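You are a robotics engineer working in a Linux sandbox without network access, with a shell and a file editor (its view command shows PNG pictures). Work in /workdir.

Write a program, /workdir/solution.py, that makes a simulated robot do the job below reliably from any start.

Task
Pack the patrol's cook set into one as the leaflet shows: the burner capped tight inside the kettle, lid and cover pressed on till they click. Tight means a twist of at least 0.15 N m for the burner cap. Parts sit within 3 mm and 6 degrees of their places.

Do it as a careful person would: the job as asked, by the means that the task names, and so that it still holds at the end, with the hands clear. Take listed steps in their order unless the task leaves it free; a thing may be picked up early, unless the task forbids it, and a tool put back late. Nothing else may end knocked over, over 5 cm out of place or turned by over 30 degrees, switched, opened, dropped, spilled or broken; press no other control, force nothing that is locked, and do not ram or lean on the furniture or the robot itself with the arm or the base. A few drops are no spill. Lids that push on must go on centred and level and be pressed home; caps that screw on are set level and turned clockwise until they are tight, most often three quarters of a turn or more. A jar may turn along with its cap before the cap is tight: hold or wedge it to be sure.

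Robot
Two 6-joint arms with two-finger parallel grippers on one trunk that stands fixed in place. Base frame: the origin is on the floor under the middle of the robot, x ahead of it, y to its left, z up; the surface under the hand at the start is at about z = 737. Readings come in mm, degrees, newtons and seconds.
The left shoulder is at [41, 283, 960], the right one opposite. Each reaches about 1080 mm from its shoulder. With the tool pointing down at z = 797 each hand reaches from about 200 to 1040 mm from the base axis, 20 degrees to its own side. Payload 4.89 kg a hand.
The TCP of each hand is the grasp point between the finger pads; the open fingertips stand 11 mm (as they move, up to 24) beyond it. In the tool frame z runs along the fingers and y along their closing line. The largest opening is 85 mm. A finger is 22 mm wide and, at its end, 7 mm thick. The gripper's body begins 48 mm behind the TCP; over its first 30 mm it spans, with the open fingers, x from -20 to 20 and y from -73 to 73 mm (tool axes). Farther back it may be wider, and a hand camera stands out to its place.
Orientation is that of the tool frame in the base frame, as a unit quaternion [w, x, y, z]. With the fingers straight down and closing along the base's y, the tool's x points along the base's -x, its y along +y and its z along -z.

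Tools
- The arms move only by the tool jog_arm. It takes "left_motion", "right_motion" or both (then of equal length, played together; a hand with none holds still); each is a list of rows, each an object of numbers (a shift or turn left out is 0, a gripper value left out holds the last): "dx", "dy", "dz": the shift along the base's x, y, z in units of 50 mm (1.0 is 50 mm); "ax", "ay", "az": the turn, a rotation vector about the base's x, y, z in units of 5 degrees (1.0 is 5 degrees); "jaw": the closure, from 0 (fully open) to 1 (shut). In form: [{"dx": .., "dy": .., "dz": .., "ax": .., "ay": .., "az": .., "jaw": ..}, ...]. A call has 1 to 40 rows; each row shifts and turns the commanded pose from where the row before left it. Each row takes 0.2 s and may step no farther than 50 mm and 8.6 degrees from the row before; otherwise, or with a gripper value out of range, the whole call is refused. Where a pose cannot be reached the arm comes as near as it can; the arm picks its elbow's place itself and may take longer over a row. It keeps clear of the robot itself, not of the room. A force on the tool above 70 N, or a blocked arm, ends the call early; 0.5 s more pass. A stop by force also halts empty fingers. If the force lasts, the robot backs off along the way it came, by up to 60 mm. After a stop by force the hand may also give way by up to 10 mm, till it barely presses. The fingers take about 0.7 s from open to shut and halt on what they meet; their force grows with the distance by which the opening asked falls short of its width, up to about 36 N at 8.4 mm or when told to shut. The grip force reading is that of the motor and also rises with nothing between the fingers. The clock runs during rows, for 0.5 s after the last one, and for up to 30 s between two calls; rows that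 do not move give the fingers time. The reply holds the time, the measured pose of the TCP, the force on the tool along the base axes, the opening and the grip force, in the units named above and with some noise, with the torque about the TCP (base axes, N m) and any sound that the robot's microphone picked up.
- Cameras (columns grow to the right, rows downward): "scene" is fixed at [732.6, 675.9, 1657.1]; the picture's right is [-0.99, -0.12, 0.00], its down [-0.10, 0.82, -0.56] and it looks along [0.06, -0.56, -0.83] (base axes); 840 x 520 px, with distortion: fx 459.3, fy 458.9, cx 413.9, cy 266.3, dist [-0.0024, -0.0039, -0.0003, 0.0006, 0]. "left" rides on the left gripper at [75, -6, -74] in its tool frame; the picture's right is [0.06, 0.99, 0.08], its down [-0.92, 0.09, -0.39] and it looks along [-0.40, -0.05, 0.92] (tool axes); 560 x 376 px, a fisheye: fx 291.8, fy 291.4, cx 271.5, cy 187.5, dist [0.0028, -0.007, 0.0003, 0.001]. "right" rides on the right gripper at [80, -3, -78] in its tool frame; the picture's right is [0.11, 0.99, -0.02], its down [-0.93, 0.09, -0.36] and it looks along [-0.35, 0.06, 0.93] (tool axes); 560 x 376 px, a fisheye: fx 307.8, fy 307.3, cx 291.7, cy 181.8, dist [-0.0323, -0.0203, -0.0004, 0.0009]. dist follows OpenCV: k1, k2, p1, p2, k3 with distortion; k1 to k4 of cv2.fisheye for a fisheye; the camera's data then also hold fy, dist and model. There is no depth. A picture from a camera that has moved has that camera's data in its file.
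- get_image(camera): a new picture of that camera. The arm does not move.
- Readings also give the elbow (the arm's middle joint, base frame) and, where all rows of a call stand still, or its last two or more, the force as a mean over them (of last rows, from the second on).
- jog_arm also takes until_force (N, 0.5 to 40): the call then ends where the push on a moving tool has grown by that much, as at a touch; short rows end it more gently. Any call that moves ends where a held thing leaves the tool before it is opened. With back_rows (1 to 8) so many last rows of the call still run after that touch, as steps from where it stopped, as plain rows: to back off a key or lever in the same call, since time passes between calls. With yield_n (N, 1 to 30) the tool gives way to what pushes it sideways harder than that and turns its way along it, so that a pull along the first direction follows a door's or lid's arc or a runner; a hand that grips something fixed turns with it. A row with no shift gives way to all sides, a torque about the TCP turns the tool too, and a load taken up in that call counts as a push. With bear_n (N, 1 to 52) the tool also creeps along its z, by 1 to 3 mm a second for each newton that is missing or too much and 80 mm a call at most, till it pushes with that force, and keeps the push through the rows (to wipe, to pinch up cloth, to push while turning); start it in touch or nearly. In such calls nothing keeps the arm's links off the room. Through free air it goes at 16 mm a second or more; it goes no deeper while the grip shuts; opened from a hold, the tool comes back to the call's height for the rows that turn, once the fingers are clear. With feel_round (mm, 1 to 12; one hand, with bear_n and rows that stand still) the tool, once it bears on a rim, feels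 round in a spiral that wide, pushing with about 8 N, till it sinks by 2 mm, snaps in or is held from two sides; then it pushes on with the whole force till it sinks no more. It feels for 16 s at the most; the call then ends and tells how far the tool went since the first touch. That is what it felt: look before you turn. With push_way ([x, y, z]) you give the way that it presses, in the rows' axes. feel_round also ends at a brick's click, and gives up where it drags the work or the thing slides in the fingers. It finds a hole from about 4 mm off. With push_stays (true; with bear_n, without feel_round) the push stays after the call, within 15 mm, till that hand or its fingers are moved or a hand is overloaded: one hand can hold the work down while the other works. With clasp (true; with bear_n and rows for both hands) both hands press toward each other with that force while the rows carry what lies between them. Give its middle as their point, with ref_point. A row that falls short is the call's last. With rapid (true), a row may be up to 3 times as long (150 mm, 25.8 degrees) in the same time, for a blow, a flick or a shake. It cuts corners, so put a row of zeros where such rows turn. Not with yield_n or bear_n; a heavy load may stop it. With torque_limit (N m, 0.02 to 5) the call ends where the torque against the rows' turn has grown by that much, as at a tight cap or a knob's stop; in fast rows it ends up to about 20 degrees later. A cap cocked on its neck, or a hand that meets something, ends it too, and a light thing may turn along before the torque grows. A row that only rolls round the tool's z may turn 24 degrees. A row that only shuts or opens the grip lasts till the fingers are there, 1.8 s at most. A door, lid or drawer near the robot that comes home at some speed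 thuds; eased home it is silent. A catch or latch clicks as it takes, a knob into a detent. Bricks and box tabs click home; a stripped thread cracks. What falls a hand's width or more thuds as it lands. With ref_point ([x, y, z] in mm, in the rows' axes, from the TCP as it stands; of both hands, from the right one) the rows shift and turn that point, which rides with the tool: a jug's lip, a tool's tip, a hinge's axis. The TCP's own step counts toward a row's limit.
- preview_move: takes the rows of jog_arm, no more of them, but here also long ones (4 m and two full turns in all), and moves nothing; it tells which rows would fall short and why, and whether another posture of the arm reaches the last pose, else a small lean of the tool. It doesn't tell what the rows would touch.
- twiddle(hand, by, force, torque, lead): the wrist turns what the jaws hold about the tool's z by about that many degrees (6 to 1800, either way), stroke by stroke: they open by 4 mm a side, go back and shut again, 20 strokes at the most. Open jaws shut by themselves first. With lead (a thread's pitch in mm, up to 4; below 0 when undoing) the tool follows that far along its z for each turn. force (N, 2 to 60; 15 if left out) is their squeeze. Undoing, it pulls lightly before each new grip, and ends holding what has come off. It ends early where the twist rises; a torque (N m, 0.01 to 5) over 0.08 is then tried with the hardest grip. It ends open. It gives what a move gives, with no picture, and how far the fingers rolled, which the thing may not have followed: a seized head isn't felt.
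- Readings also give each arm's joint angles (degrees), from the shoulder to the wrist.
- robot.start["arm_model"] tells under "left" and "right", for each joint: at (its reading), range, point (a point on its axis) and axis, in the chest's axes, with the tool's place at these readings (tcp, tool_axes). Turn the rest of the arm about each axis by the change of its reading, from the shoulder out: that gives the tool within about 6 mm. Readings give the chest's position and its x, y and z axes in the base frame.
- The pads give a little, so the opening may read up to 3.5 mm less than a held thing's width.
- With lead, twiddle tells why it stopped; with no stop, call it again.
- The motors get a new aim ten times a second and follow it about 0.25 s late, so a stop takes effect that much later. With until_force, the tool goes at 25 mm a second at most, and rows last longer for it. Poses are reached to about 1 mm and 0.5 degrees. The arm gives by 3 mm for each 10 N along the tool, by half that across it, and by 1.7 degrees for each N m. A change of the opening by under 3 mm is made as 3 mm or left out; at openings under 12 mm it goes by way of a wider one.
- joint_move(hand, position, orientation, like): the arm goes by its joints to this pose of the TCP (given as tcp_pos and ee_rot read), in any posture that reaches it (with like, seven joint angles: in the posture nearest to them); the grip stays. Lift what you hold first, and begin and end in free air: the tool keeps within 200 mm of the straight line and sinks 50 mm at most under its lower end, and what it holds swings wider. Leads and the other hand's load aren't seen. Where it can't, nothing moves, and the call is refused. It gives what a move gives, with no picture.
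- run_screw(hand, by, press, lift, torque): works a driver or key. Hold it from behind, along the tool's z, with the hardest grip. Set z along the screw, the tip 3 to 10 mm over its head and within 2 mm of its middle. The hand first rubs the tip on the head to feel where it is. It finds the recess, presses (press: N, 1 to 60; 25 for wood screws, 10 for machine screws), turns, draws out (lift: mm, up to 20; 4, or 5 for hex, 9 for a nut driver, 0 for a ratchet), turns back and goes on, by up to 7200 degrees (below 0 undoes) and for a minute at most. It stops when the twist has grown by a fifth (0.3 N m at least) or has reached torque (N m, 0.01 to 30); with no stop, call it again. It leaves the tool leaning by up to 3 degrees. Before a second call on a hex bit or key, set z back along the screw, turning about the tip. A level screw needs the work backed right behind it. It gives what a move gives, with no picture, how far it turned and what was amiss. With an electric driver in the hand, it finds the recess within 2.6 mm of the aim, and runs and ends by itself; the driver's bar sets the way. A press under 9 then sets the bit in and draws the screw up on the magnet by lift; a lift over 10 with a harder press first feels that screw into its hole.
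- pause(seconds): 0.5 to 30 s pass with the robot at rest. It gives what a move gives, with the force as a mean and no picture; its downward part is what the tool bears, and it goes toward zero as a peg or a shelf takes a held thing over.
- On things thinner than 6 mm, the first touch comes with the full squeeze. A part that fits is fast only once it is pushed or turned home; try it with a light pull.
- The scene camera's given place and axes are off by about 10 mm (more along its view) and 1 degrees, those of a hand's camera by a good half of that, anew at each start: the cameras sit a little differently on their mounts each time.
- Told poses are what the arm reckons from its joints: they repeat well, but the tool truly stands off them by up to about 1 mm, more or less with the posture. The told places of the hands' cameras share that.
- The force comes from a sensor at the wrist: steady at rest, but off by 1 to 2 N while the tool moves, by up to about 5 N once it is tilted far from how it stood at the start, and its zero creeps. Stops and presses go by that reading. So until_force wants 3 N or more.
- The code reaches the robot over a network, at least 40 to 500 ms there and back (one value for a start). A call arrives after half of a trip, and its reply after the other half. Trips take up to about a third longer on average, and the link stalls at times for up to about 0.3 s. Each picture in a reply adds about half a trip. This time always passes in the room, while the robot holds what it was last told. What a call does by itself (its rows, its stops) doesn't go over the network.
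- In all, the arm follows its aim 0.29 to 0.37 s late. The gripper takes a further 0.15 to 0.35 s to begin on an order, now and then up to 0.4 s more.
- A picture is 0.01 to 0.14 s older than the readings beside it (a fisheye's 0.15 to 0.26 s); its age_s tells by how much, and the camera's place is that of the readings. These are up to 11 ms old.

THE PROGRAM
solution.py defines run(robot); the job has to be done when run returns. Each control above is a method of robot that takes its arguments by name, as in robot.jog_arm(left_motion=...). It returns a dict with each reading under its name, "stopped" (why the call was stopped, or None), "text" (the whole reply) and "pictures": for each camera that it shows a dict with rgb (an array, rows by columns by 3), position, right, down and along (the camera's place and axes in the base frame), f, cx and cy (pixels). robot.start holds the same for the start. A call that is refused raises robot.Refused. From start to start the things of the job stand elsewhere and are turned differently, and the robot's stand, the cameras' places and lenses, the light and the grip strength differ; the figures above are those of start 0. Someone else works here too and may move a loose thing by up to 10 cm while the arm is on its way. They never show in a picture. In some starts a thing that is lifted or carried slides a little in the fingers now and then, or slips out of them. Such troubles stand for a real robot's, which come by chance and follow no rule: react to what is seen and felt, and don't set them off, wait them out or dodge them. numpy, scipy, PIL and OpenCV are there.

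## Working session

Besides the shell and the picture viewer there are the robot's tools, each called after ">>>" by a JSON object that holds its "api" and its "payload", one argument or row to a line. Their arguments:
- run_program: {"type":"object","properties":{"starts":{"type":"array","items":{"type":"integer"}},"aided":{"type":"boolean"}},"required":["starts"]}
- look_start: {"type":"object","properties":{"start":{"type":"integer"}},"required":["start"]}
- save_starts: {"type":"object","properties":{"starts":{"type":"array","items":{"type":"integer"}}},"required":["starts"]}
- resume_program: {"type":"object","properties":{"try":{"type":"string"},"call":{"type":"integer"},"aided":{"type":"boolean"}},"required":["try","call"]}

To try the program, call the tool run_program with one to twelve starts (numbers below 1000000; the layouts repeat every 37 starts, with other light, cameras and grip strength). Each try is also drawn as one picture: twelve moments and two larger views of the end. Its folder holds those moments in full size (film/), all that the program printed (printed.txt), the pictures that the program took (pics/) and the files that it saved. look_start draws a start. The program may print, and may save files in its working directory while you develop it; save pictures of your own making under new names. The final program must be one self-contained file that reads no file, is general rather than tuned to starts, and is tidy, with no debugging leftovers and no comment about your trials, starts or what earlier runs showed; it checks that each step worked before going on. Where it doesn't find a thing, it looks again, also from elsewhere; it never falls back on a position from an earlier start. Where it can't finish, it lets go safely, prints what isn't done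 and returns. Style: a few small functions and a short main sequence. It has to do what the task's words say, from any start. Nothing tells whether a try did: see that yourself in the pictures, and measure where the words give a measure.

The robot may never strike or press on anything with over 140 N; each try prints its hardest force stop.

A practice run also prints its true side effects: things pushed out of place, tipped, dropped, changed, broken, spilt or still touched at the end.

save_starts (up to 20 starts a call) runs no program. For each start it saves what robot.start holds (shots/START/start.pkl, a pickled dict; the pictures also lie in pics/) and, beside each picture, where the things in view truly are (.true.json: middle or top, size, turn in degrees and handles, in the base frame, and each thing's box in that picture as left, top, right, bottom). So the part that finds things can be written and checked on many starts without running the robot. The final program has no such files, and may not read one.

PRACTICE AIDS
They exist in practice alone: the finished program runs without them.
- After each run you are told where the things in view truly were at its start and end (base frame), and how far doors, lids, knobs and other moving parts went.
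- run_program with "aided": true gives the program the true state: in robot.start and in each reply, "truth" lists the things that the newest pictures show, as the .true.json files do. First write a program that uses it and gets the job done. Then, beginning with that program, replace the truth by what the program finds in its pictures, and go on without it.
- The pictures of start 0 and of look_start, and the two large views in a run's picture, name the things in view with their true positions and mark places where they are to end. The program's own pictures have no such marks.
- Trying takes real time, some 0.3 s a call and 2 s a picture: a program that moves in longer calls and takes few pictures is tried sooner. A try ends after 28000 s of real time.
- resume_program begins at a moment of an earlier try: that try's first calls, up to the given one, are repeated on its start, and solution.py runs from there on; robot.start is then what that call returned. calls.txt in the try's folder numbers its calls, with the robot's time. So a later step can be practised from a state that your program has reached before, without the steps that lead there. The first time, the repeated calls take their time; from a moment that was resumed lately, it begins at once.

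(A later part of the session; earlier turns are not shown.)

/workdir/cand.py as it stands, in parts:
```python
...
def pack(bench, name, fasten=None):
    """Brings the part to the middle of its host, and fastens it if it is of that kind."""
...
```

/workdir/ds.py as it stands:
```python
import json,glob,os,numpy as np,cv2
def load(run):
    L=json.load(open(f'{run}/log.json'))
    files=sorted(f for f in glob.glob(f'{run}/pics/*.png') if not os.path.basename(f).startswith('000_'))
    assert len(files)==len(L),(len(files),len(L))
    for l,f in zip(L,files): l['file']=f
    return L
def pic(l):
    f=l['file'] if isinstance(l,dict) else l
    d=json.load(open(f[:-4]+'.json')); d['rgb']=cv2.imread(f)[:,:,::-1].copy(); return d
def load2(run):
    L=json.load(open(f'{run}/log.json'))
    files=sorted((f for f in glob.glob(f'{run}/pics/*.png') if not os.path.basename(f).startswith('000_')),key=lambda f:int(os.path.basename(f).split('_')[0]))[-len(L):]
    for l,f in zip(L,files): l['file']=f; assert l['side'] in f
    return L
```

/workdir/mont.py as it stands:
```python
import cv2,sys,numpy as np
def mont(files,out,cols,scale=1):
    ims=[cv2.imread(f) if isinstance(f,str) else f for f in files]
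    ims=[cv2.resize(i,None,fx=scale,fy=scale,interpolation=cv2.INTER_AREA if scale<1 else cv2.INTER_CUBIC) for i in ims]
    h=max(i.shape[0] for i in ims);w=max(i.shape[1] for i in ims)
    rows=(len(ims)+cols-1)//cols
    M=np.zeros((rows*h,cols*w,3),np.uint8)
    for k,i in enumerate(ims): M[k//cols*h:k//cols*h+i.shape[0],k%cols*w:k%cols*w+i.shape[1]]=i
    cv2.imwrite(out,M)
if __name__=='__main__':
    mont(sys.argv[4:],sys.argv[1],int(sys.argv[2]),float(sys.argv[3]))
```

```bash
cd /workdir && grep -c square_up cand.py && python3 -c "import cand" && cp exp/hc.py solution.py && cat solution.py
```

```text
2
import sys
sys.path.insert(0,'/workdir')
import dev
def run(robot): dev.run(robot,'/workdir/cand.py')
```

>>> {"api": "run_program", "payload": {
  "starts": [194,189,201,202,203,204,205,206],
  "aided": true
}}

```text
start 194: the program ran to its end; ended at 1319 s after 559 calls; force stops 0; side effects: none; picture: runs/056_start194/film.png
truly, at the start (base frame, mm): cooker stand middle [915.0, -218.0, 765.0], turned -100.0 degrees; large billy middle [790.0, -14.0, 767.0], turned 174.0 degrees; medium billy middle [979.0, 17.0, 769.0], turned 173.0 degrees; small billy middle [797.0, -649.0, 770.0], turned -176.0 degrees; camp kettle middle [750.0, -435.0, 770.0], turned 171.0 degrees; spirit burner middle [939.0, 209.0, 754.0], turned -166.0 degrees; flame ring middle [757.0, -132.0, 750.0], turned 4.0 degrees; simmer ring middle [1046.0, -279.0, 748.0], turned 162.0 degrees; burner cap middle [843.0, 252.0, 751.0], turned -80.0 degrees; camp kettle lid middle [934.0, 332.0, 752.0], turned 25.0 degrees; cooker cover middle [942.0, -450.0, 778.0], turned 11.0 degrees
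truly, at the end (base frame, mm): cooker stand middle [796.0, 2.0, 765.0], turned -83.0 degrees; large billy middle [795.0, 2.0, 770.0], turned -165.0 degrees; medium billy middle [795.0, 3.0, 776.0], turned 165.0 degrees; small billy middle [795.0, 3.0, 782.0], turned -132.0 degrees; camp kettle middle [795.0, 3.0, 785.0], turned -161.0 degrees; camp kettle lid middle [795.0, 3.0, 819.0], turned 2.0 degrees; cooker cover middle [796.0, 2.0, 818.0], turned 43.0 degrees
END calls 559 pictures 143 time 1319 cpu 39

start 189: the program ran to its end; ended at 1116 s after 510 calls; force stops 0; side effects: none; picture: runs/056_start189/film.png
truly, at the start (base frame, mm): cooker stand middle [830.0, 44.0, 757.0], turned -82.0 degrees; large billy middle [651.0, -156.0, 759.0], turned -90.0 degrees; medium billy middle [876.0, -165.0, 761.0], turned -118.0 degrees; small billy middle [861.0, 283.0, 763.0], turned -1.0 degrees; camp kettle middle [639.0, 243.0, 763.0], turned 109.0 degrees; spirit burner middle [625.0, 55.0, 745.0], turned -96.0 degrees; flame ring middle [657.0, 347.0, 741.0], turned -8.0 degrees; simmer ring middle [694.0, 460.0, 739.0], turned -73.0 degrees; burner cap middle [669.0, -32.0, 742.0], turned -157.0 degrees; camp kettle lid middle [849.0, 495.0, 744.0], turned -39.0 degrees; cooker cover middle [806.0, -478.0, 771.0], turned -112.0 degrees
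truly, at the end (base frame, mm): cooker stand middle [802.0, 17.0, 757.0], turned -85.0 degrees; large billy middle [802.0, 17.0, 763.0], turned -80.0 degrees; medium billy middle [803.0, 17.0, 769.0], turned -106.0 degrees; small billy middle [803.0, 17.0, 775.0], turned -20.0 degrees; camp kettle middle [803.0, 17.0, 779.0], turned 93.0 degrees; camp kettle lid middle [803.0, 17.0, 815.0], turned -73.0 degrees; cooker cover middle [802.0, 17.0, 814.0], turned -75.0 degrees
292s #122 medium billy: stopped in row 6 (right hand): the held thing left the tool; the commanded pose is now the measured one; trying again
350s #154 medium billy: the medium billy was not where it had been; trying again
END calls 510 pictures 132 time 1116 cpu 57

start 201: the program ran to its end; ended at 2346 s after 1433 calls; force stops 0; side effects: none; picture: runs/056_start201/film.png
truly, at the start (base frame, mm): cooker stand middle [765.0, 4.0, 762.0], turned -100.0 degrees; large billy middle [776.0, -236.0, 764.0], turned -5.0 degrees; medium billy middle [584.0, -323.0, 766.0], turned -6.0 degrees; small billy middle [557.0, -125.0, 768.0], turned -152.0 degrees; camp kettle middle [820.0, 266.0, 768.0], turned 55.0 degrees; spirit burner middle [611.0, 559.0, 750.0], turned -156.0 degrees; flame ring middle [681.0, 363.0, 746.0], turned 0.0 degrees; simmer ring middle [614.0, 88.0, 744.0], turned -139.0 degrees; burner cap middle [557.0, 10.0, 747.0], turned -167.0 degrees; camp kettle lid middle [871.0, 420.0, 748.0], turned -96.0 degrees; cooker cover middle [620.0, 246.0, 776.0], turned 174.0 degrees
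truly, at the end (base frame, mm): cooker stand middle [767.0, 3.0, 762.0], turned -100.0 degrees; large billy middle [767.0, 2.0, 768.0], turned 11.0 degrees; medium billy middle [768.0, -1.0, 774.0], turned 20.0 degrees; small billy middle [770.0, -1.0, 780.0], turned -149.0 degrees; camp kettle middle [770.0, -3.0, 784.0], turned 33.0 degrees; camp kettle lid middle [769.0, 0.0, 824.0], turned -119.0 degrees; cooker cover middle [620.0, 246.0, 776.0], turned 174.0 degrees
481s #228 burner: stopped in row 27 (left hand): the held thing left the tool; the commanded pose is now the measured one; trying again
881s #446 lid: it did not click; trying again
1034s #552 lid: it would not go in; trying again
1183s #653 lid: it would not go in; trying again
1333s #754 lid: it would not go in; trying again
1510s #873 lid: it would not go in; trying again
1685s #991 lid: it would not go in; trying again
1846s #1101 lid: it would not go in; trying again
2004s #1210 lid: it would not go in; trying again
2173s #1324 lid: it would not go in; trying again
2333s #1428 lid: it would not go in; trying again
2337s #1430 Stopped: the lid would not go to its place. Not packed: lid, cover.
END calls 1433 pictures 176 time 2346 cpu 57

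start 202: the program ran to its end; ended at 1344 s after 517 calls; force stops 0; side effects: none; picture: runs/056_start202/film.png
truly, at the start (base frame, mm): cooker stand middle [861.0, -9.0, 755.0], turned -171.0 degrees; large billy middle [911.0, -183.0, 757.0], turned -77.0 degrees; medium billy middle [687.0, 175.0, 759.0], turned -141.0 degrees; small billy middle [725.0, -206.0, 761.0], turned -70.0 degrees; camp kettle middle [816.0, -450.0, 761.0], turned -65.0 degrees; spirit burner middle [673.0, 18.0, 744.0], turned -98.0 degrees; flame ring middle [645.0, -54.0, 740.0], turned 94.0 degrees; simmer ring middle [711.0, -64.0, 738.0], turned -100.0 degrees; burner cap middle [792.0, 393.0, 741.0], turned 56.0 degrees; camp kettle lid middle [954.0, 432.0, 742.0], turned 109.0 degrees; cooker cover middle [851.0, 273.0, 769.0], turned -71.0 degrees
truly, at the end (base frame, mm): cooker stand middle [808.0, 10.0, 755.0], turned -172.0 degrees; large billy middle [808.0, 10.0, 761.0], turned -62.0 degrees; cooker cover middle [808.0, 10.0, 811.0], turned -90.0 degrees
END calls 517 pictures 121 time 1343 cpu 39

start 203: the program ran to its end; ended at 1474 s after 620 calls; force stops 0; side effects: none; picture: runs/056_start203/film.png
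truly, at the start (base frame, mm): cooker stand middle [883.0, -63.0, 761.0], turned -180.0 degrees; large billy middle [850.0, -357.0, 763.0], turned -90.0 degrees; medium billy middle [610.0, -476.0, 765.0], turned -89.0 degrees; small billy middle [686.0, -252.0, 767.0], turned -122.0 degrees; camp kettle middle [724.0, 141.0, 767.0], turned 154.0 degrees; spirit burner middle [721.0, 318.0, 750.0], turned -22.0 degrees; flame ring middle [727.0, -57.0, 746.0], turned -17.0 degrees; simmer ring middle [701.0, -123.0, 744.0], turned -27.0 degrees; burner cap middle [844.0, 368.0, 747.0], turned 4.0 degrees; camp kettle lid middle [998.0, 368.0, 748.0], turned 71.0 degrees; cooker cover middle [967.0, 155.0, 774.0], turned -86.0 degrees
truly, at the end (base frame, mm): cooker stand middle [796.0, -12.0, 761.0], turned -176.0 degrees; large billy middle [796.0, -12.0, 767.0], turned -63.0 degrees; cooker cover middle [796.0, -12.0, 815.0], turned -99.0 degrees
1342s #565 cover: it would not go in; trying again
END calls 620 pictures 142 time 1474 cpu 41

start 204: the program ran to its end; ended at 1052 s after 489 calls; force stops 0; side effects: none; picture: runs/056_start204/film.png
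truly, at the start (base frame, mm): cooker stand middle [734.0, 3.0, 763.0], turned -79.0 degrees; large billy middle [814.0, -194.0, 765.0], turned -104.0 degrees; medium billy middle [764.0, -451.0, 767.0], turned 137.0 degrees; small billy middle [616.0, -281.0, 769.0], turned 75.0 degrees; camp kettle middle [599.0, 221.0, 769.0], turned 98.0 degrees; spirit burner middle [566.0, 15.0, 751.0], turned 94.0 degrees; flame ring middle [515.0, 377.0, 747.0], turned 92.0 degrees; simmer ring middle [586.0, 435.0, 745.0], turned -78.0 degrees; burner cap middle [576.0, 336.0, 748.0], turned -84.0 degrees; camp kettle lid middle [712.0, 411.0, 750.0], turned 19.0 degrees; cooker cover middle [792.0, 209.0, 776.0], turned -89.0 degrees
truly, at the end (base frame, mm): cooker stand middle [734.0, 3.0, 763.0], turned -79.0 degrees; large billy middle [735.0, 3.0, 768.0], turned -89.0 degrees; cooker cover middle [734.0, 3.0, 819.0], turned -106.0 degrees
END calls 489 pictures 114 time 1052 cpu 39

start 205: the program ran to its end; ended at 1200 s after 567 calls; force stops 0; side effects: none; picture: runs/056_start205/film.png
truly, at the start (base frame, mm): cooker stand middle [939.0, 26.0, 767.0], turned 117.0 degrees; large billy middle [879.0, -417.0, 769.0], turned 104.0 degrees; medium billy middle [675.0, 182.0, 771.0], turned 145.0 degrees; small billy middle [914.0, -169.0, 773.0], turned 103.0 degrees; camp kettle middle [749.0, -241.0, 773.0], turned 64.0 degrees; spirit burner middle [824.0, 97.0, 756.0], turned -25.0 degrees; flame ring middle [658.0, 355.0, 752.0], turned 174.0 degrees; simmer ring middle [684.0, -68.0, 751.0], turned -86.0 degrees; burner cap middle [620.0, 453.0, 754.0], turned 160.0 degrees; camp kettle lid middle [907.0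, 474.0, 755.0], turned -172.0 degrees; cooker cover middle [899.0, 239.0, 780.0], turned -106.0 degrees
truly, at the end (base frame, mm): cooker stand middle [803.0, -21.0, 767.0], turned 111.0 degrees; large billy middle [803.0, -21.0, 773.0], turned 132.0 degrees; cooker cover middle [803.0, -21.0, 821.0], turned -125.0 degrees
END calls 567 pictures 124 time 1200 cpu 40

start 206: the program ran to its end; ended at 988 s after 461 calls; force stops 0; side effects: none; picture: runs/056_start206/film.png
truly, at the start (base frame, mm): cooker stand middle [795.0, -138.0, 771.0], turned -102.0 degrees; large billy middle [823.0, -362.0, 773.0], turned -91.0 degrees; medium billy middle [667.0, 61.0, 775.0], turned -6.0 degrees; small billy middle [578.0, -499.0, 777.0], turned -98.0 degrees; camp kettle middle [639.0, -334.0, 777.0], turned -18.0 degrees; spirit burner middle [713.0, 185.0, 760.0], turned -114.0 degrees; flame ring middle [581.0, -40.0, 756.0], turned -123.0 degrees; simmer ring middle [611.0, -130.0, 754.0], turned -41.0 degrees; burner cap middle [802.0, 377.0, 757.0], turned -96.0 degrees; camp kettle lid middle [934.0, 291.0, 758.0], turned -178.0 degrees; cooker cover middle [840.0, 95.0, 784.0], turned -90.0 degrees
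truly, at the end (base frame, mm): cooker stand middle [752.0, -94.0, 771.0], turned -99.0 degrees; large billy middle [751.0, -94.0, 777.0], turned -69.0 degrees; cooker cover middle [752.0, -94.0, 825.0], turned -105.0 degrees
END calls 461 pictures 112 time 988 cpu 39
```

```bash
cd /workdir && cp main.py solution.py && d=runs/056_start201; grep -n "> pack\|< pack\|PRINT\|TRUE\|lay_fingers_on\|seen_slide \[\|HEARD\|screw_tight\|top_is_up\|find_fallen\|tip_over\|sits_home" $d/trace.txt | sed 's/  */ /g' | cut -c1-200 | sed -n '/pack(burner/,/would not go in/p' | head -120
```

```text
535:> pack(burner)
537: > sits_home(<burner [610.6, 559.3, 737.2]>)
538: < sits_home False 
593: < seen_slide [-0.12, -0.21, 1.66, 0.77, -1.99] true [611.0, 559.0, 750.0] tilt 0 z [737.0, 763.0]
640: > find_fallen([], <burner [610.8, 559.5, 737.2]>, arr(348, 664, 2))
641: < find_fallen 
647: > find_fallen([], <burner [832.5, 245.0, 737.2]>, arr(100, 100, 2))
648: < find_fallen 
649: > top_is_up(<burner [835.5, 247.0, 737.2]>)
650: < top_is_up True 
654: PRINT burner: stopped in row 27 (left hand): the held thing left the tool; the commanded pose is now the measured one; trying again
660: > sits_home(<burner [835.5, 247.0, 737.2]>)
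661: < sits_home False 
712: < seen_slide [0.01, -0.11, 2.48, 0.42, -1.93] true [836.0, 246.0, 750.0] tilt 0 z [737.0, 763.0]
720: < seen_slide [0.3, 0.17, 0.85, 0.32, -1.32] true [766.0, 3.0, 789.0] tilt 0 z [775.0, 802.0]
743:< pack STACK large[0.0, 0.0] medium[0.0, 0.0] small[0.0, 0.0] kettle[1.2, -0.6] burner[1.1, -0.6]
744: TRUE large[0.0, 0.0] medium[-1.0, -1.0] small[0.0, 0.0] kettle[1.0, 0.0] burner[0.0, 0.0]
745:> pack(flame ring)
747: > sits_home(<flame ring [680.0, 362.5, 737.2]>)
748: < sits_home False 
797: < seen_slide [0.0, -0.0, 0.3, 0.13, -0.52] true [681.0, 363.0, 746.0] tilt 0 z [737.0, 755.0]
805: < seen_slide [0.02, -0.04, 0.15, 0.14, -0.6] true [765.0, 4.0, 801.0] tilt 0 z [792.0, 810.0]
830:< pack STACK large[0.0, 0.0] medium[0.0, 0.0] small[0.0, 0.0] kettle[1.2, -0.6] burner[0.6, -0.7] flame[0.2, -0.1]
831: TRUE large[0.0, 0.0] medium[-1.0, -1.0] small[0.0, 0.0] kettle[1.0, 0.0] burner[1.0, 0.0] flame[0.0, 1.0]
832:> pack(cap)
834: > sits_home(<cap [557.5, 10.0, 737.2]>)
835: < sits_home False 
883: < seen_slide [0.2, 0.14, -0.67, -0.42, -2.04] true [557.0, 11.0, 747.0] tilt 0 z [737.0, 757.0]
891: < seen_slide [0.21, -0.22, -1.15, -0.09, -2.4] true [766.0, 4.0, 808.0] tilt 0 z [797.0, 818.0]
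903: > screw_tight(<cap [765.7, 4.1, 778.6]>)
904: > lay_fingers_on(<cap [765.7, 4.1, 778.6]>, twist=159.50)
920: < lay_fingers_on 0.59 
929: > lay_fingers_on(<cap [766.0, 3.8, 779.2]>, twist=159.50)
943: < lay_fingers_on -1.21 
952: > lay_fingers_on(<cap [765.5, 3.6, 777.4]>, twist=39.50)
963: < lay_fingers_on -2.91 
972: < screw_tight 
982:< pack STACK large[0.0, 0.0] medium[0.0, 0.0] small[0.0, 0.0] kettle[1.2, -0.6] burner[0.7, -0.9] flame[0.2, -0.3] cap[2.2, -5.0]
983: TRUE large[0.0, 0.0] medium[-1.0, -2.0] small[0.0, -2.0] kettle[1.0, -2.0] burner[1.0, -3.0] flame[-1.0, 2.0] cap[1.0, -3.0]
998: TRUE large[0.0, 0.0] medium[-1.0, -2.0] small[0.0, -2.0] kettle[1.0, -2.0] burner[1.0, -3.0] flame[-1.0, 2.0] cap[1.0, -3.0]
999:> pack(simmer ring)
1001: > sits_home(<simmer ring [615.0, 87.5, 737.2]>)
1002: < sits_home False 
1050: < seen_slide [-0.03, -0.43, 1.42, 0.15, -0.4] true [615.0, 88.0, 744.0] tilt 0 z [737.0, 751.0]
1058: < seen_slide [0.06, -0.17, 1.63, 0.01, -0.88] true [767.0, -1.0, 809.0] tilt 0 z [802.0, 817.0]
1070: > sits_home(<simmer ring [767.0, -0.7, 784.4]>)
1071: > lay_fingers_on(<simmer ring [767.0, -0.7, 784.4]>)
1082: < lay_fingers_on 0.52 
1088: < sits_home True 
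1090:< pack STACK large[0.0, 0.0] medium[0.0, 0.0] small[0.0, 0.0] kettle[2.4, -3.9] burner[1.9, -4.2] flame[1.4, -3.6] cap[2.0, -5.7] simmer[2.0, -5.6]
1091: TRUE large[0.0, 0.0] medium[-1.0, -2.0] small[0.0, -2.0] kettle[1.0, -2.0] burner[1.0, -3.0] flame[-1.0, 2.0] cap[1.0, -3.0] simmer[1.0, -3.0]
1106: TRUE large[0.0, 0.0] medium[-1.0, -2.0] small[0.0, -2.0] kettle[1.0, -2.0] burner[1.0, -3.0] flame[-1.0, 2.0] cap[1.0, -3.0] simmer[1.0, -3.0]
1107:> pack(lid)
1109: > sits_home(<lid [870.0, 420.0, 737.2]>)
1110: < sits_home False 
1157: < seen_slide [0.55, 0.06, -0.2, 0.26, -0.1] true [871.0, 420.0, 748.0] tilt 0 z [737.0, 760.0]
1165: < seen_slide [0.12, 0.3, 8.69, 0.65, -0.92] true [758.0, 5.0, 842.0] tilt 5 z [826.0, 859.0]
1179: > lay_fingers_on(<lid [767.4, 1.3, 810.3]>)
1192: < lay_fingers_on 4.76 
1221: PRINT lid: it did not click; trying again
1226: > sits_home(<lid [762.5, 3.3, 815.1]>)
1227: > lay_fingers_on(<lid [762.5, 3.3, 815.1]>)
1238: < lay_fingers_on 4.76 
1244: < sits_home False 
1270: < seen_slide [-0.06, 0.5, 1.7, -4.22, 1.71] true [761.0, 4.0, 824.0] tilt 11 z [803.0, 844.0]
1278: < seen_slide [-0.16, 0.4, 2.27, -4.52, 1.26] true [767.0, 1.0, 839.0] tilt 11 z [818.0, 859.0]
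1288: < seen_slide [-0.15, 0.43, 1.88, -4.6, 1.41] true [767.0, 1.0, 839.0] tilt 10 z [818.0, 859.0]
1338: < seen_slide [0.12, 0.64, 1.73, -4.25, -1.38] true [766.0, 1.0, 838.0] tilt 10 z [818.0, 859.0]
1406: < seen_slide [-0.13, 0.56, 1.6, -5.36, 0.64] true [762.0, 4.0, 858.0] tilt 9 z [839.0, 878.0]
1410: PRINT lid: it would not go in; trying again
```

View /workdir/runs/056_start201/film.png

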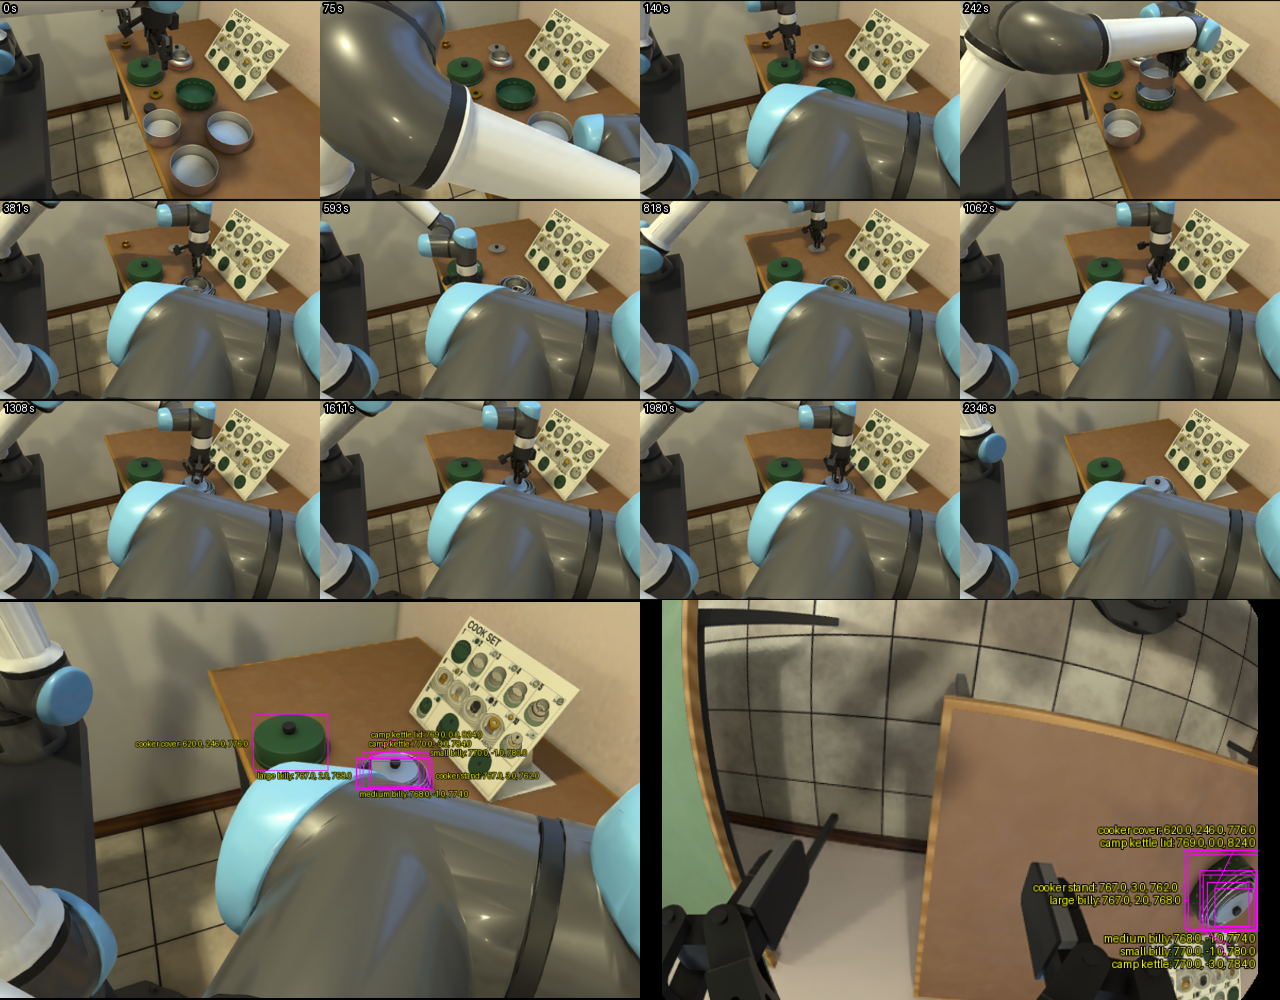

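```bash
cd /workdir && d=runs/056_start201; sed -n 1140,1200p $d/trace.txt | sed 's/  */ /g' | cut -c1-230; echo; cat t_slide.py; echo; grep -n "> pack(cover" runs/056_start203/trace.txt; grep "seen_slide \[\|PRINT\|setting_pose \[\|< goes_in\|TRUE" runs/056_start203/trace.txt | sed 's/  */ /g' | tail -34 | cut -c1-200; python3 - <<'E'
import cv2,numpy as np
from ds import load2
from mont import mont
L=load2('runs/056_start201'); ims=[]
S=[l for l in L if l['ctx'] and 'pack(lid' in l['ctx'][0]]
for l in S[3:12]:
    im=cv2.imread(l['file']); cv2.putText(im,f"{l['call']} {l['ctx'][-1][:14]}",(5,20),0,.7,(0,0,255),2); ims.append(im)
mont(ims,'v/a.png',3)
E
```

```text
 #396 803.3s L 12 [-43.6, -45.5, -48.4, 4.7, -8.5, -40.1] [34.4] -> [871.8, 420.3, 790.4] F [-0.2, 0.2, 1.0] Tz 0.01 gap 34.4 
 #397 804.6s L 3 [-0.3, 0.1, 0.0, 0.1, -0.1, -0.0] -> [871.8, 420.2, 790.6] F [0.3, -0.1, 1.1] Tz 0.01 gap 34.4 
 #398 806.0s L 3 [-0.3, 0.2, -0.1, -0.1, 0.0, -0.0] -> [871.7, 420.2, 790.5] F [0.0, 0.1, 1.2] Tz 0.01 gap 34.4 
 #399 807.2s L 3 [-0.2, 0.2, -0.0, -0.1, 0.0, -0.0] -> [870.7, 420.6, 790.8] F [0.1, 0.3, 0.6] Tz 0.0 gap 34.4 
 #400 808.6s L 3 [0.3, -0.0, -0.2, 0.1, -0.1, -0.0] -> [870.7, 420.6, 790.7] F [0.5, 0.0, 0.6] Tz 0.01 gap 34.4 
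 #401 809.9s L 3 [0.3, -0.0, -0.1, 0.1, -0.1, -0.0] -> [871.6, 420.1, 790.6] F [0.2, -0.4, 0.2] Tz 0.01 gap 34.4 
 #402 picture 110 left
 > locate(<lid [871.2, 420.6, 737.2]>, 12)
 < locate [[870.93, 420.25],0.61] ERR [-0.1, 0.3] tilt 0 z [737.0, 760.0]
 #403 812.4s L 8 [-0.2, 0.2, -18.5, -0.1, 0.0, -0.0] {'until_force': 3.5} -> [871.9, 420.7, 771.7] F [0.2, 0.2, 1.0] Tz 0.02 gap 34.4 
 #404 813.7s L 3 [-0.3, -0.1, 0.2, -0.1, 0.0, -0.0] -> [871.9, 420.8, 771.7] F [0.5, -0.5, 1.0] Tz 0.02 gap 34.4 
 #405 815.0s L 3 [-0.3, -0.1, 0.2, 0.1, -0.1, -0.0] -> [870.4, 420.3, 772.0] F [0.3, -0.2, 0.8] Tz 0.01 gap 34.4 
 #406 816.3s L 3 [0.4, 0.1, 0.0, 0.1, -0.0, -0.0] -> [871.6, 420.5, 771.9] F [0.6, -0.8, 0.6] Tz 0.01 gap 34.4 
 #407 818.4s L 4 [0, 0, 0, 0, 0, 0] [0.0] -> [871.6, 420.6, 772.1] F [0.3, -0.6, 1.3] Tz 0.01 gap 21.6 
 < grip 
 > seen_slide(Grasp(left,<lid [871.2, 420.6, 737.2]>,11.41,0,-1,0))
 #408 picture 111 left
 < seen_slide [0.55, 0.06, -0.2, 0.26, -0.1] true [871.0, 420.0, 748.0] tilt 0 z [737.0, 760.0]
 > carry(Grasp(left,<lid [871.2, 420.6, 737.2]>,11.41,0,-1,0), [767.4, 1.33, 810.32])
 #409 825.3s L 30 [-104.0, -419.2, 92.9, -0.1, 0.0, -30.8] -> [767.1, 1.9, 865.3] F [0.3, 0.3, 0.2] Tz 0.0 gap 21.6 
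 < carry 
 > lower(Grasp(left,<lid [871.2, 420.6, 737.2]>,11.41,0,-1,0), [767.4, 1.33, 810.32], [0.55, 0.06, -0.2, 0.26, -0.1], 0)
 > setting_pose(Grasp(left,<lid [871.2, 420.6, 737.2]>,11.41,0,-1,0), [767.4, 1.33, 810.32], [0.55, 0.06, -0.2, 0.26, -0.1])
 > seen_slide(Grasp(left,<lid [871.2, 420.6, 737.2]>,11.41,0,-1,0))
 #410 picture 112 left
 < seen_slide [0.12, 0.3, 8.69, 0.65, -0.92] true [758.0, 5.0, 842.0] tilt 5 z [826.0, 859.0]
 < setting_pose [767.4, 1.33, 854.05, -21.3, 0.0, 0.0] 
 > goes_in(Grasp(left,<lid [871.2, 420.6, 737.2]>,11.41,0,-1,0), [767.4, 1.33, 854.05, -21.3, 0.0, 0.0], 0)
 #411 826.8s L 3 [0.1, -0.3, 0.0, 0.1, 0.0, -0.0] -> [767.9, 1.6, 865.3] F [0.2, 0.3, 0.5] Tz -0.01 gap 21.6 
 #412 828.0s L 3 [-0.3, -0.1, -0.1, 0.1, 0.0, -0.0] -> [767.1, 1.2, 865.0] F [0.5, 0.3, 0.6] Tz -0.01 gap 21.6 
 #413 830.9s L 11 [0.1, 0.1, -16.0, 0.1, 0.0, -0.0] {'until_force': 3.5} -> [766.9, 1.4, 852.3] F [-0.2, -0.5, 1.7] Tz 0.01 gap 21.6 STOP stopped in row 11 (left hand): the force on the tool changed by as much as was asked; the 
 < goes_in True 
 < lower 
 > let_go(left, 14.41)
 #414 832.8s L 4 [0, 0, 0, 0, 0, 0] [26.1] -> [766.9, 1.4, 852.3] F [-0.4, -0.4, 1.5] Tz 0.02 gap 26.4 
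 #415 834.8s L 6 [0.0, 0.0, 14.4, 0.0, 0.0, 0.0] -> [767.2, 1.5, 866.6] F [0.7, 0.2, 0.4] Tz -0.01 gap 26.4 
 < let_go 
 < transfer 
 > press_home(<lid [767.4, 1.3, 810.3]>)
 > lay_fingers_on(<lid [767.4, 1.3, 810.3]>)
 > confirm(left, <lid [767.4, 1.3, 810.3]>)
 > close_view(left, <lid [767.4, 1.3, 810.3]>)
 #416 838.2s L 14 [45.5, 31.0, -2.6, -2.3, 14.7, 60.0] [85.0] -> [813.1, 32.6, 864.1] F [-0.2, 0.3, 0.5] Tz 0.02 gap 85.2 
 #417 picture 113 left
 < close_view 
 > locate(<lid [767.4, 1.3, 810.3]>, 8)
 < locate [[762.51, 3.33],0.62] ERR [2.5, 0.3] tilt 14 z [800.0, 849.0]
 < confirm 
 #418 841.9s L 14 [-50.3, -29.2, 6.6, 2.3, -14.9, -59.9] [0.0] -> [763.2, 3.2, 870.2] F [0.2, 0.0, 1.7] Tz 0.0 gap 0.0 
 #419 843.2s L 3 [-0.3, 0.1, 0.3, 0.1, 0.0, 0.1] -> [763.2, 3.2, 870.1] F [0.2, 0.2, 1.0] Tz 0.0 gap 0.0 
 #420 844.5s L 3 [-0.3, 0.1, 0.3, 0.1, 0.0, 0.1] -> [762.2, 3.5, 871.0] F [-0.2, -0.5, 0.8] Tz 0.0 gap 0.0 
 #421 846.8s L 17 [0.2, -0.1, -23.1, -0.3, -0.1, 0.1] {'until_force': 3.5} -> [762.5, 3.3, 861.5] F [0.3, -0.7, 1.8] Tz 0.01 gap 0.0 STOP stopped in row 9 (left hand): the force on the tool changed by as much as was asked; the c 
 < lay_fingers_on 4.76 
 #422 848.1s L 3 [-0.4, 0.2, -3.3, 0.0, 0.0, 0.0] -> [762.6, 3.3, 861.3] F [-0.5, -0.2, 6.3] Tz 0.01 gap 0.0 
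 #423 849.4s L 3 [-0.3, 0.1, -2.1, 0.0, 0.0, 0.0] -> [762.3, 3.4, 861.3] F [0.8, -0.6, 9.7] Tz 0.01 gap 0.0 
 #424 850.7s L 3 [-0.3, 0.1, -2.2, 0.0, 0.0, 0.0] -> [762.2, 3.4, 861.2] F [0.6, -0.2, 13.9] Tz 0.01 gap 0.0 
 #425 852.0s L 3 [-0.1, 0.0, -0.6, 0.0, 0.0, 0.0] -> [762.2, 3.4, 861.2] F [0.1, -0.5, 15.7] Tz 0.01 gap 0.0 
 #426 853.4s L 3 [-0.2, 0.1, -1.7, 0.0, 0.0, 0.0] -> [762.2, 3.4, 861.1] F [0.1, -0.1, 19.0] Tz 0.01 gap 0.0 
 #427 854.7s L 3 [-0.1, 0.0, -0.6, 0.0, 0.0, 0.0] -> [762.3, 3.3, 861.1] F [-0.1, -0.4, 19.0] Tz 0.02 gap 0.0 
 #428 856.0s L 3 [-0.3, 0.1, -2.4, 0.0, 0.0, 0.0] -> [762.1, 3.4, 861.0] F [1.0, -0.5, 24.1] Tz 0.01 gap 0.0 
 #429 857.3s L 3 [-0.1, 0.0, -0.5, 0.0, 0.0, 0.0] -> [762.1, 3.4, 861.0] F [0.3, -0.3, 24.5] Tz 0.02 gap 0.0 

import sys,re,glob,json,numpy as np,collections, main as m
from scipy.spatial.transform import Rotation as R
from ds import load,pic
np.set_printoptions(precision=1,suppress=True,linewidth=200)
class A:
    heading=m.Arm.heading
    def look(s): return s.v
E=collections.defaultdict(list)
for d in sorted(sum((glob.glob(f'runs/{a}*') for a in sys.argv[1:]),[])):
    try: L=load(d)
    except Exception as e: continue
    for l in L:
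        if not l['ctx'] or not l['ctx'][-1].startswith('seen_slide'): continue
        g=re.search(r'Grasp\((\w+),<([a-z ]+) (\[.*?\])>,([\d.]+),(-?\d+),(-?\d+),(\d+)',l['ctx'][-1])
        p={q.name:q for q in m.cook_set()}[g[2]]; p.resize(l['cal']['scale']); p.foot=np.array(eval(g[3]))
        a=A(); a.sign=1 if g[1]=='left' else -1; a.base=np.array([41,283*a.sign,960.]); a.v=m.View(pic(l),np.array(l['cal']['err']))
        rot=R.from_quat(np.roll(l['rot'],-1)); a.pose=np.r_[l['tcp'],m.angles(rot,a.heading(np.array(l['tcp'])))]
        s=m.Grasp(a,p,float(g[4]),int(g[5]),int(g[6]),int(g[7])).seen_slide()
        t=l['truth'][g[2]]; rel=rot.inv().apply(np.array(t['centre'])-l['tcp'])
        if 'lower' not in l['ctx'][-2]: s0,rel0=s,rel; continue
        ds,dr=s-s0,rel-rel0; n=np.linalg.norm(ds*[1,1,.5,p.radius/57,p.radius/57]); E[g[2]].append(np.r_[ds])
        if n>1.3 or np.abs(dr).max()>1.6 or t['tilt']>1: print(d[5:],g[2].ljust(12),'lean',g[7],'seen',ds,'%.1f'%n,'true',dr,t['tilt'],'' if g[2] in l['seen'] else '?')
for k,v in E.items(): print(k.ljust(12),len(v),'mean',np.mean(v,0),'sd',np.std(v,0))

1404:> pack(cover)
 < seen_slide [-0.75, -0.01, 4.08, 0.06, -2.78] true [885.0, 197.0, 818.0] tilt 1 z [780.0, 855.0]
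 < setting_pose [883.08, 200.28, 820.24, 123.86, 20.66, 0.34] 
 < goes_in False 
 < seen_slide [-0.8, -0.35, 3.87, 0.17, -3.06] true [885.0, 198.0, 818.0] tilt 0 z [781.0, 855.0]
 < setting_pose [882.83, 200.12, 820.05, 123.87, 20.93, 0.45] 
 < goes_in False 
 < goes_in False 
 < goes_in False 
 < goes_in False 
 < goes_in False 
 < goes_in False 
 < goes_in False 
 < seen_slide [-0.9, -0.24, 4.22, 0.05, -3.0] true [884.0, 197.0, 818.0] tilt 1 z [779.0, 856.0]
 < setting_pose [882.87, 200.15, 820.42, 123.86, 20.88, 0.33] 
 < goes_in False 
 < goes_in False 
 < goes_in False 
 < goes_in False 
 < goes_in False 
 < goes_in False 
 < goes_in False 
 < goes_in False 
 < seen_slide [-0.52, -0.08, 3.64, -1.08, -1.26] true [967.0, 155.0, 847.0] tilt 1 z [808.0, 886.0]
 < setting_pose [964.27, 157.46, 819.83, 121.81, 19.14, -0.81] 
 PRINT cover: it would not go in; trying again
 < seen_slide [-0.53, 0.1, 0.35, -0.11, -0.35] true [967.0, 154.0, 774.0] tilt 0 z [737.0, 811.0]
 < seen_slide [-0.59, 0.01, 0.52, -0.06, -0.45] true [885.0, 197.0, 822.0] tilt 0 z [786.0, 859.0]
 < setting_pose [884.2, 198.69, 817.16, 123.86, 18.0, 0.0] 
 < goes_in True 
 < seen_slide [-0.39, 0.12, 0.02, 0.23, 0.01] true [885.0, 197.0, 774.0] tilt 0 z [737.0, 811.0]
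 < seen_slide [-0.33, 0.03, 0.15, 0.32, -0.06] true [797.0, -12.0, 879.0] tilt 0 z [842.0, 916.0]
 < setting_pose [796.14, -11.19, 857.42, -61.39, 0.0, 0.0] 
 < goes_in True 
 TRUE large[0.0, 0.0] medium[0.0, 0.0] small[0.0, 0.0] kettle[0.0, 0.0] burner[0.0, 0.0] flame[-1.0, 0.0] cap[0.0, 0.0] simmer[0.0, 0.0] lid[0.0, 0.0] cover[0.0, 0.0]
```

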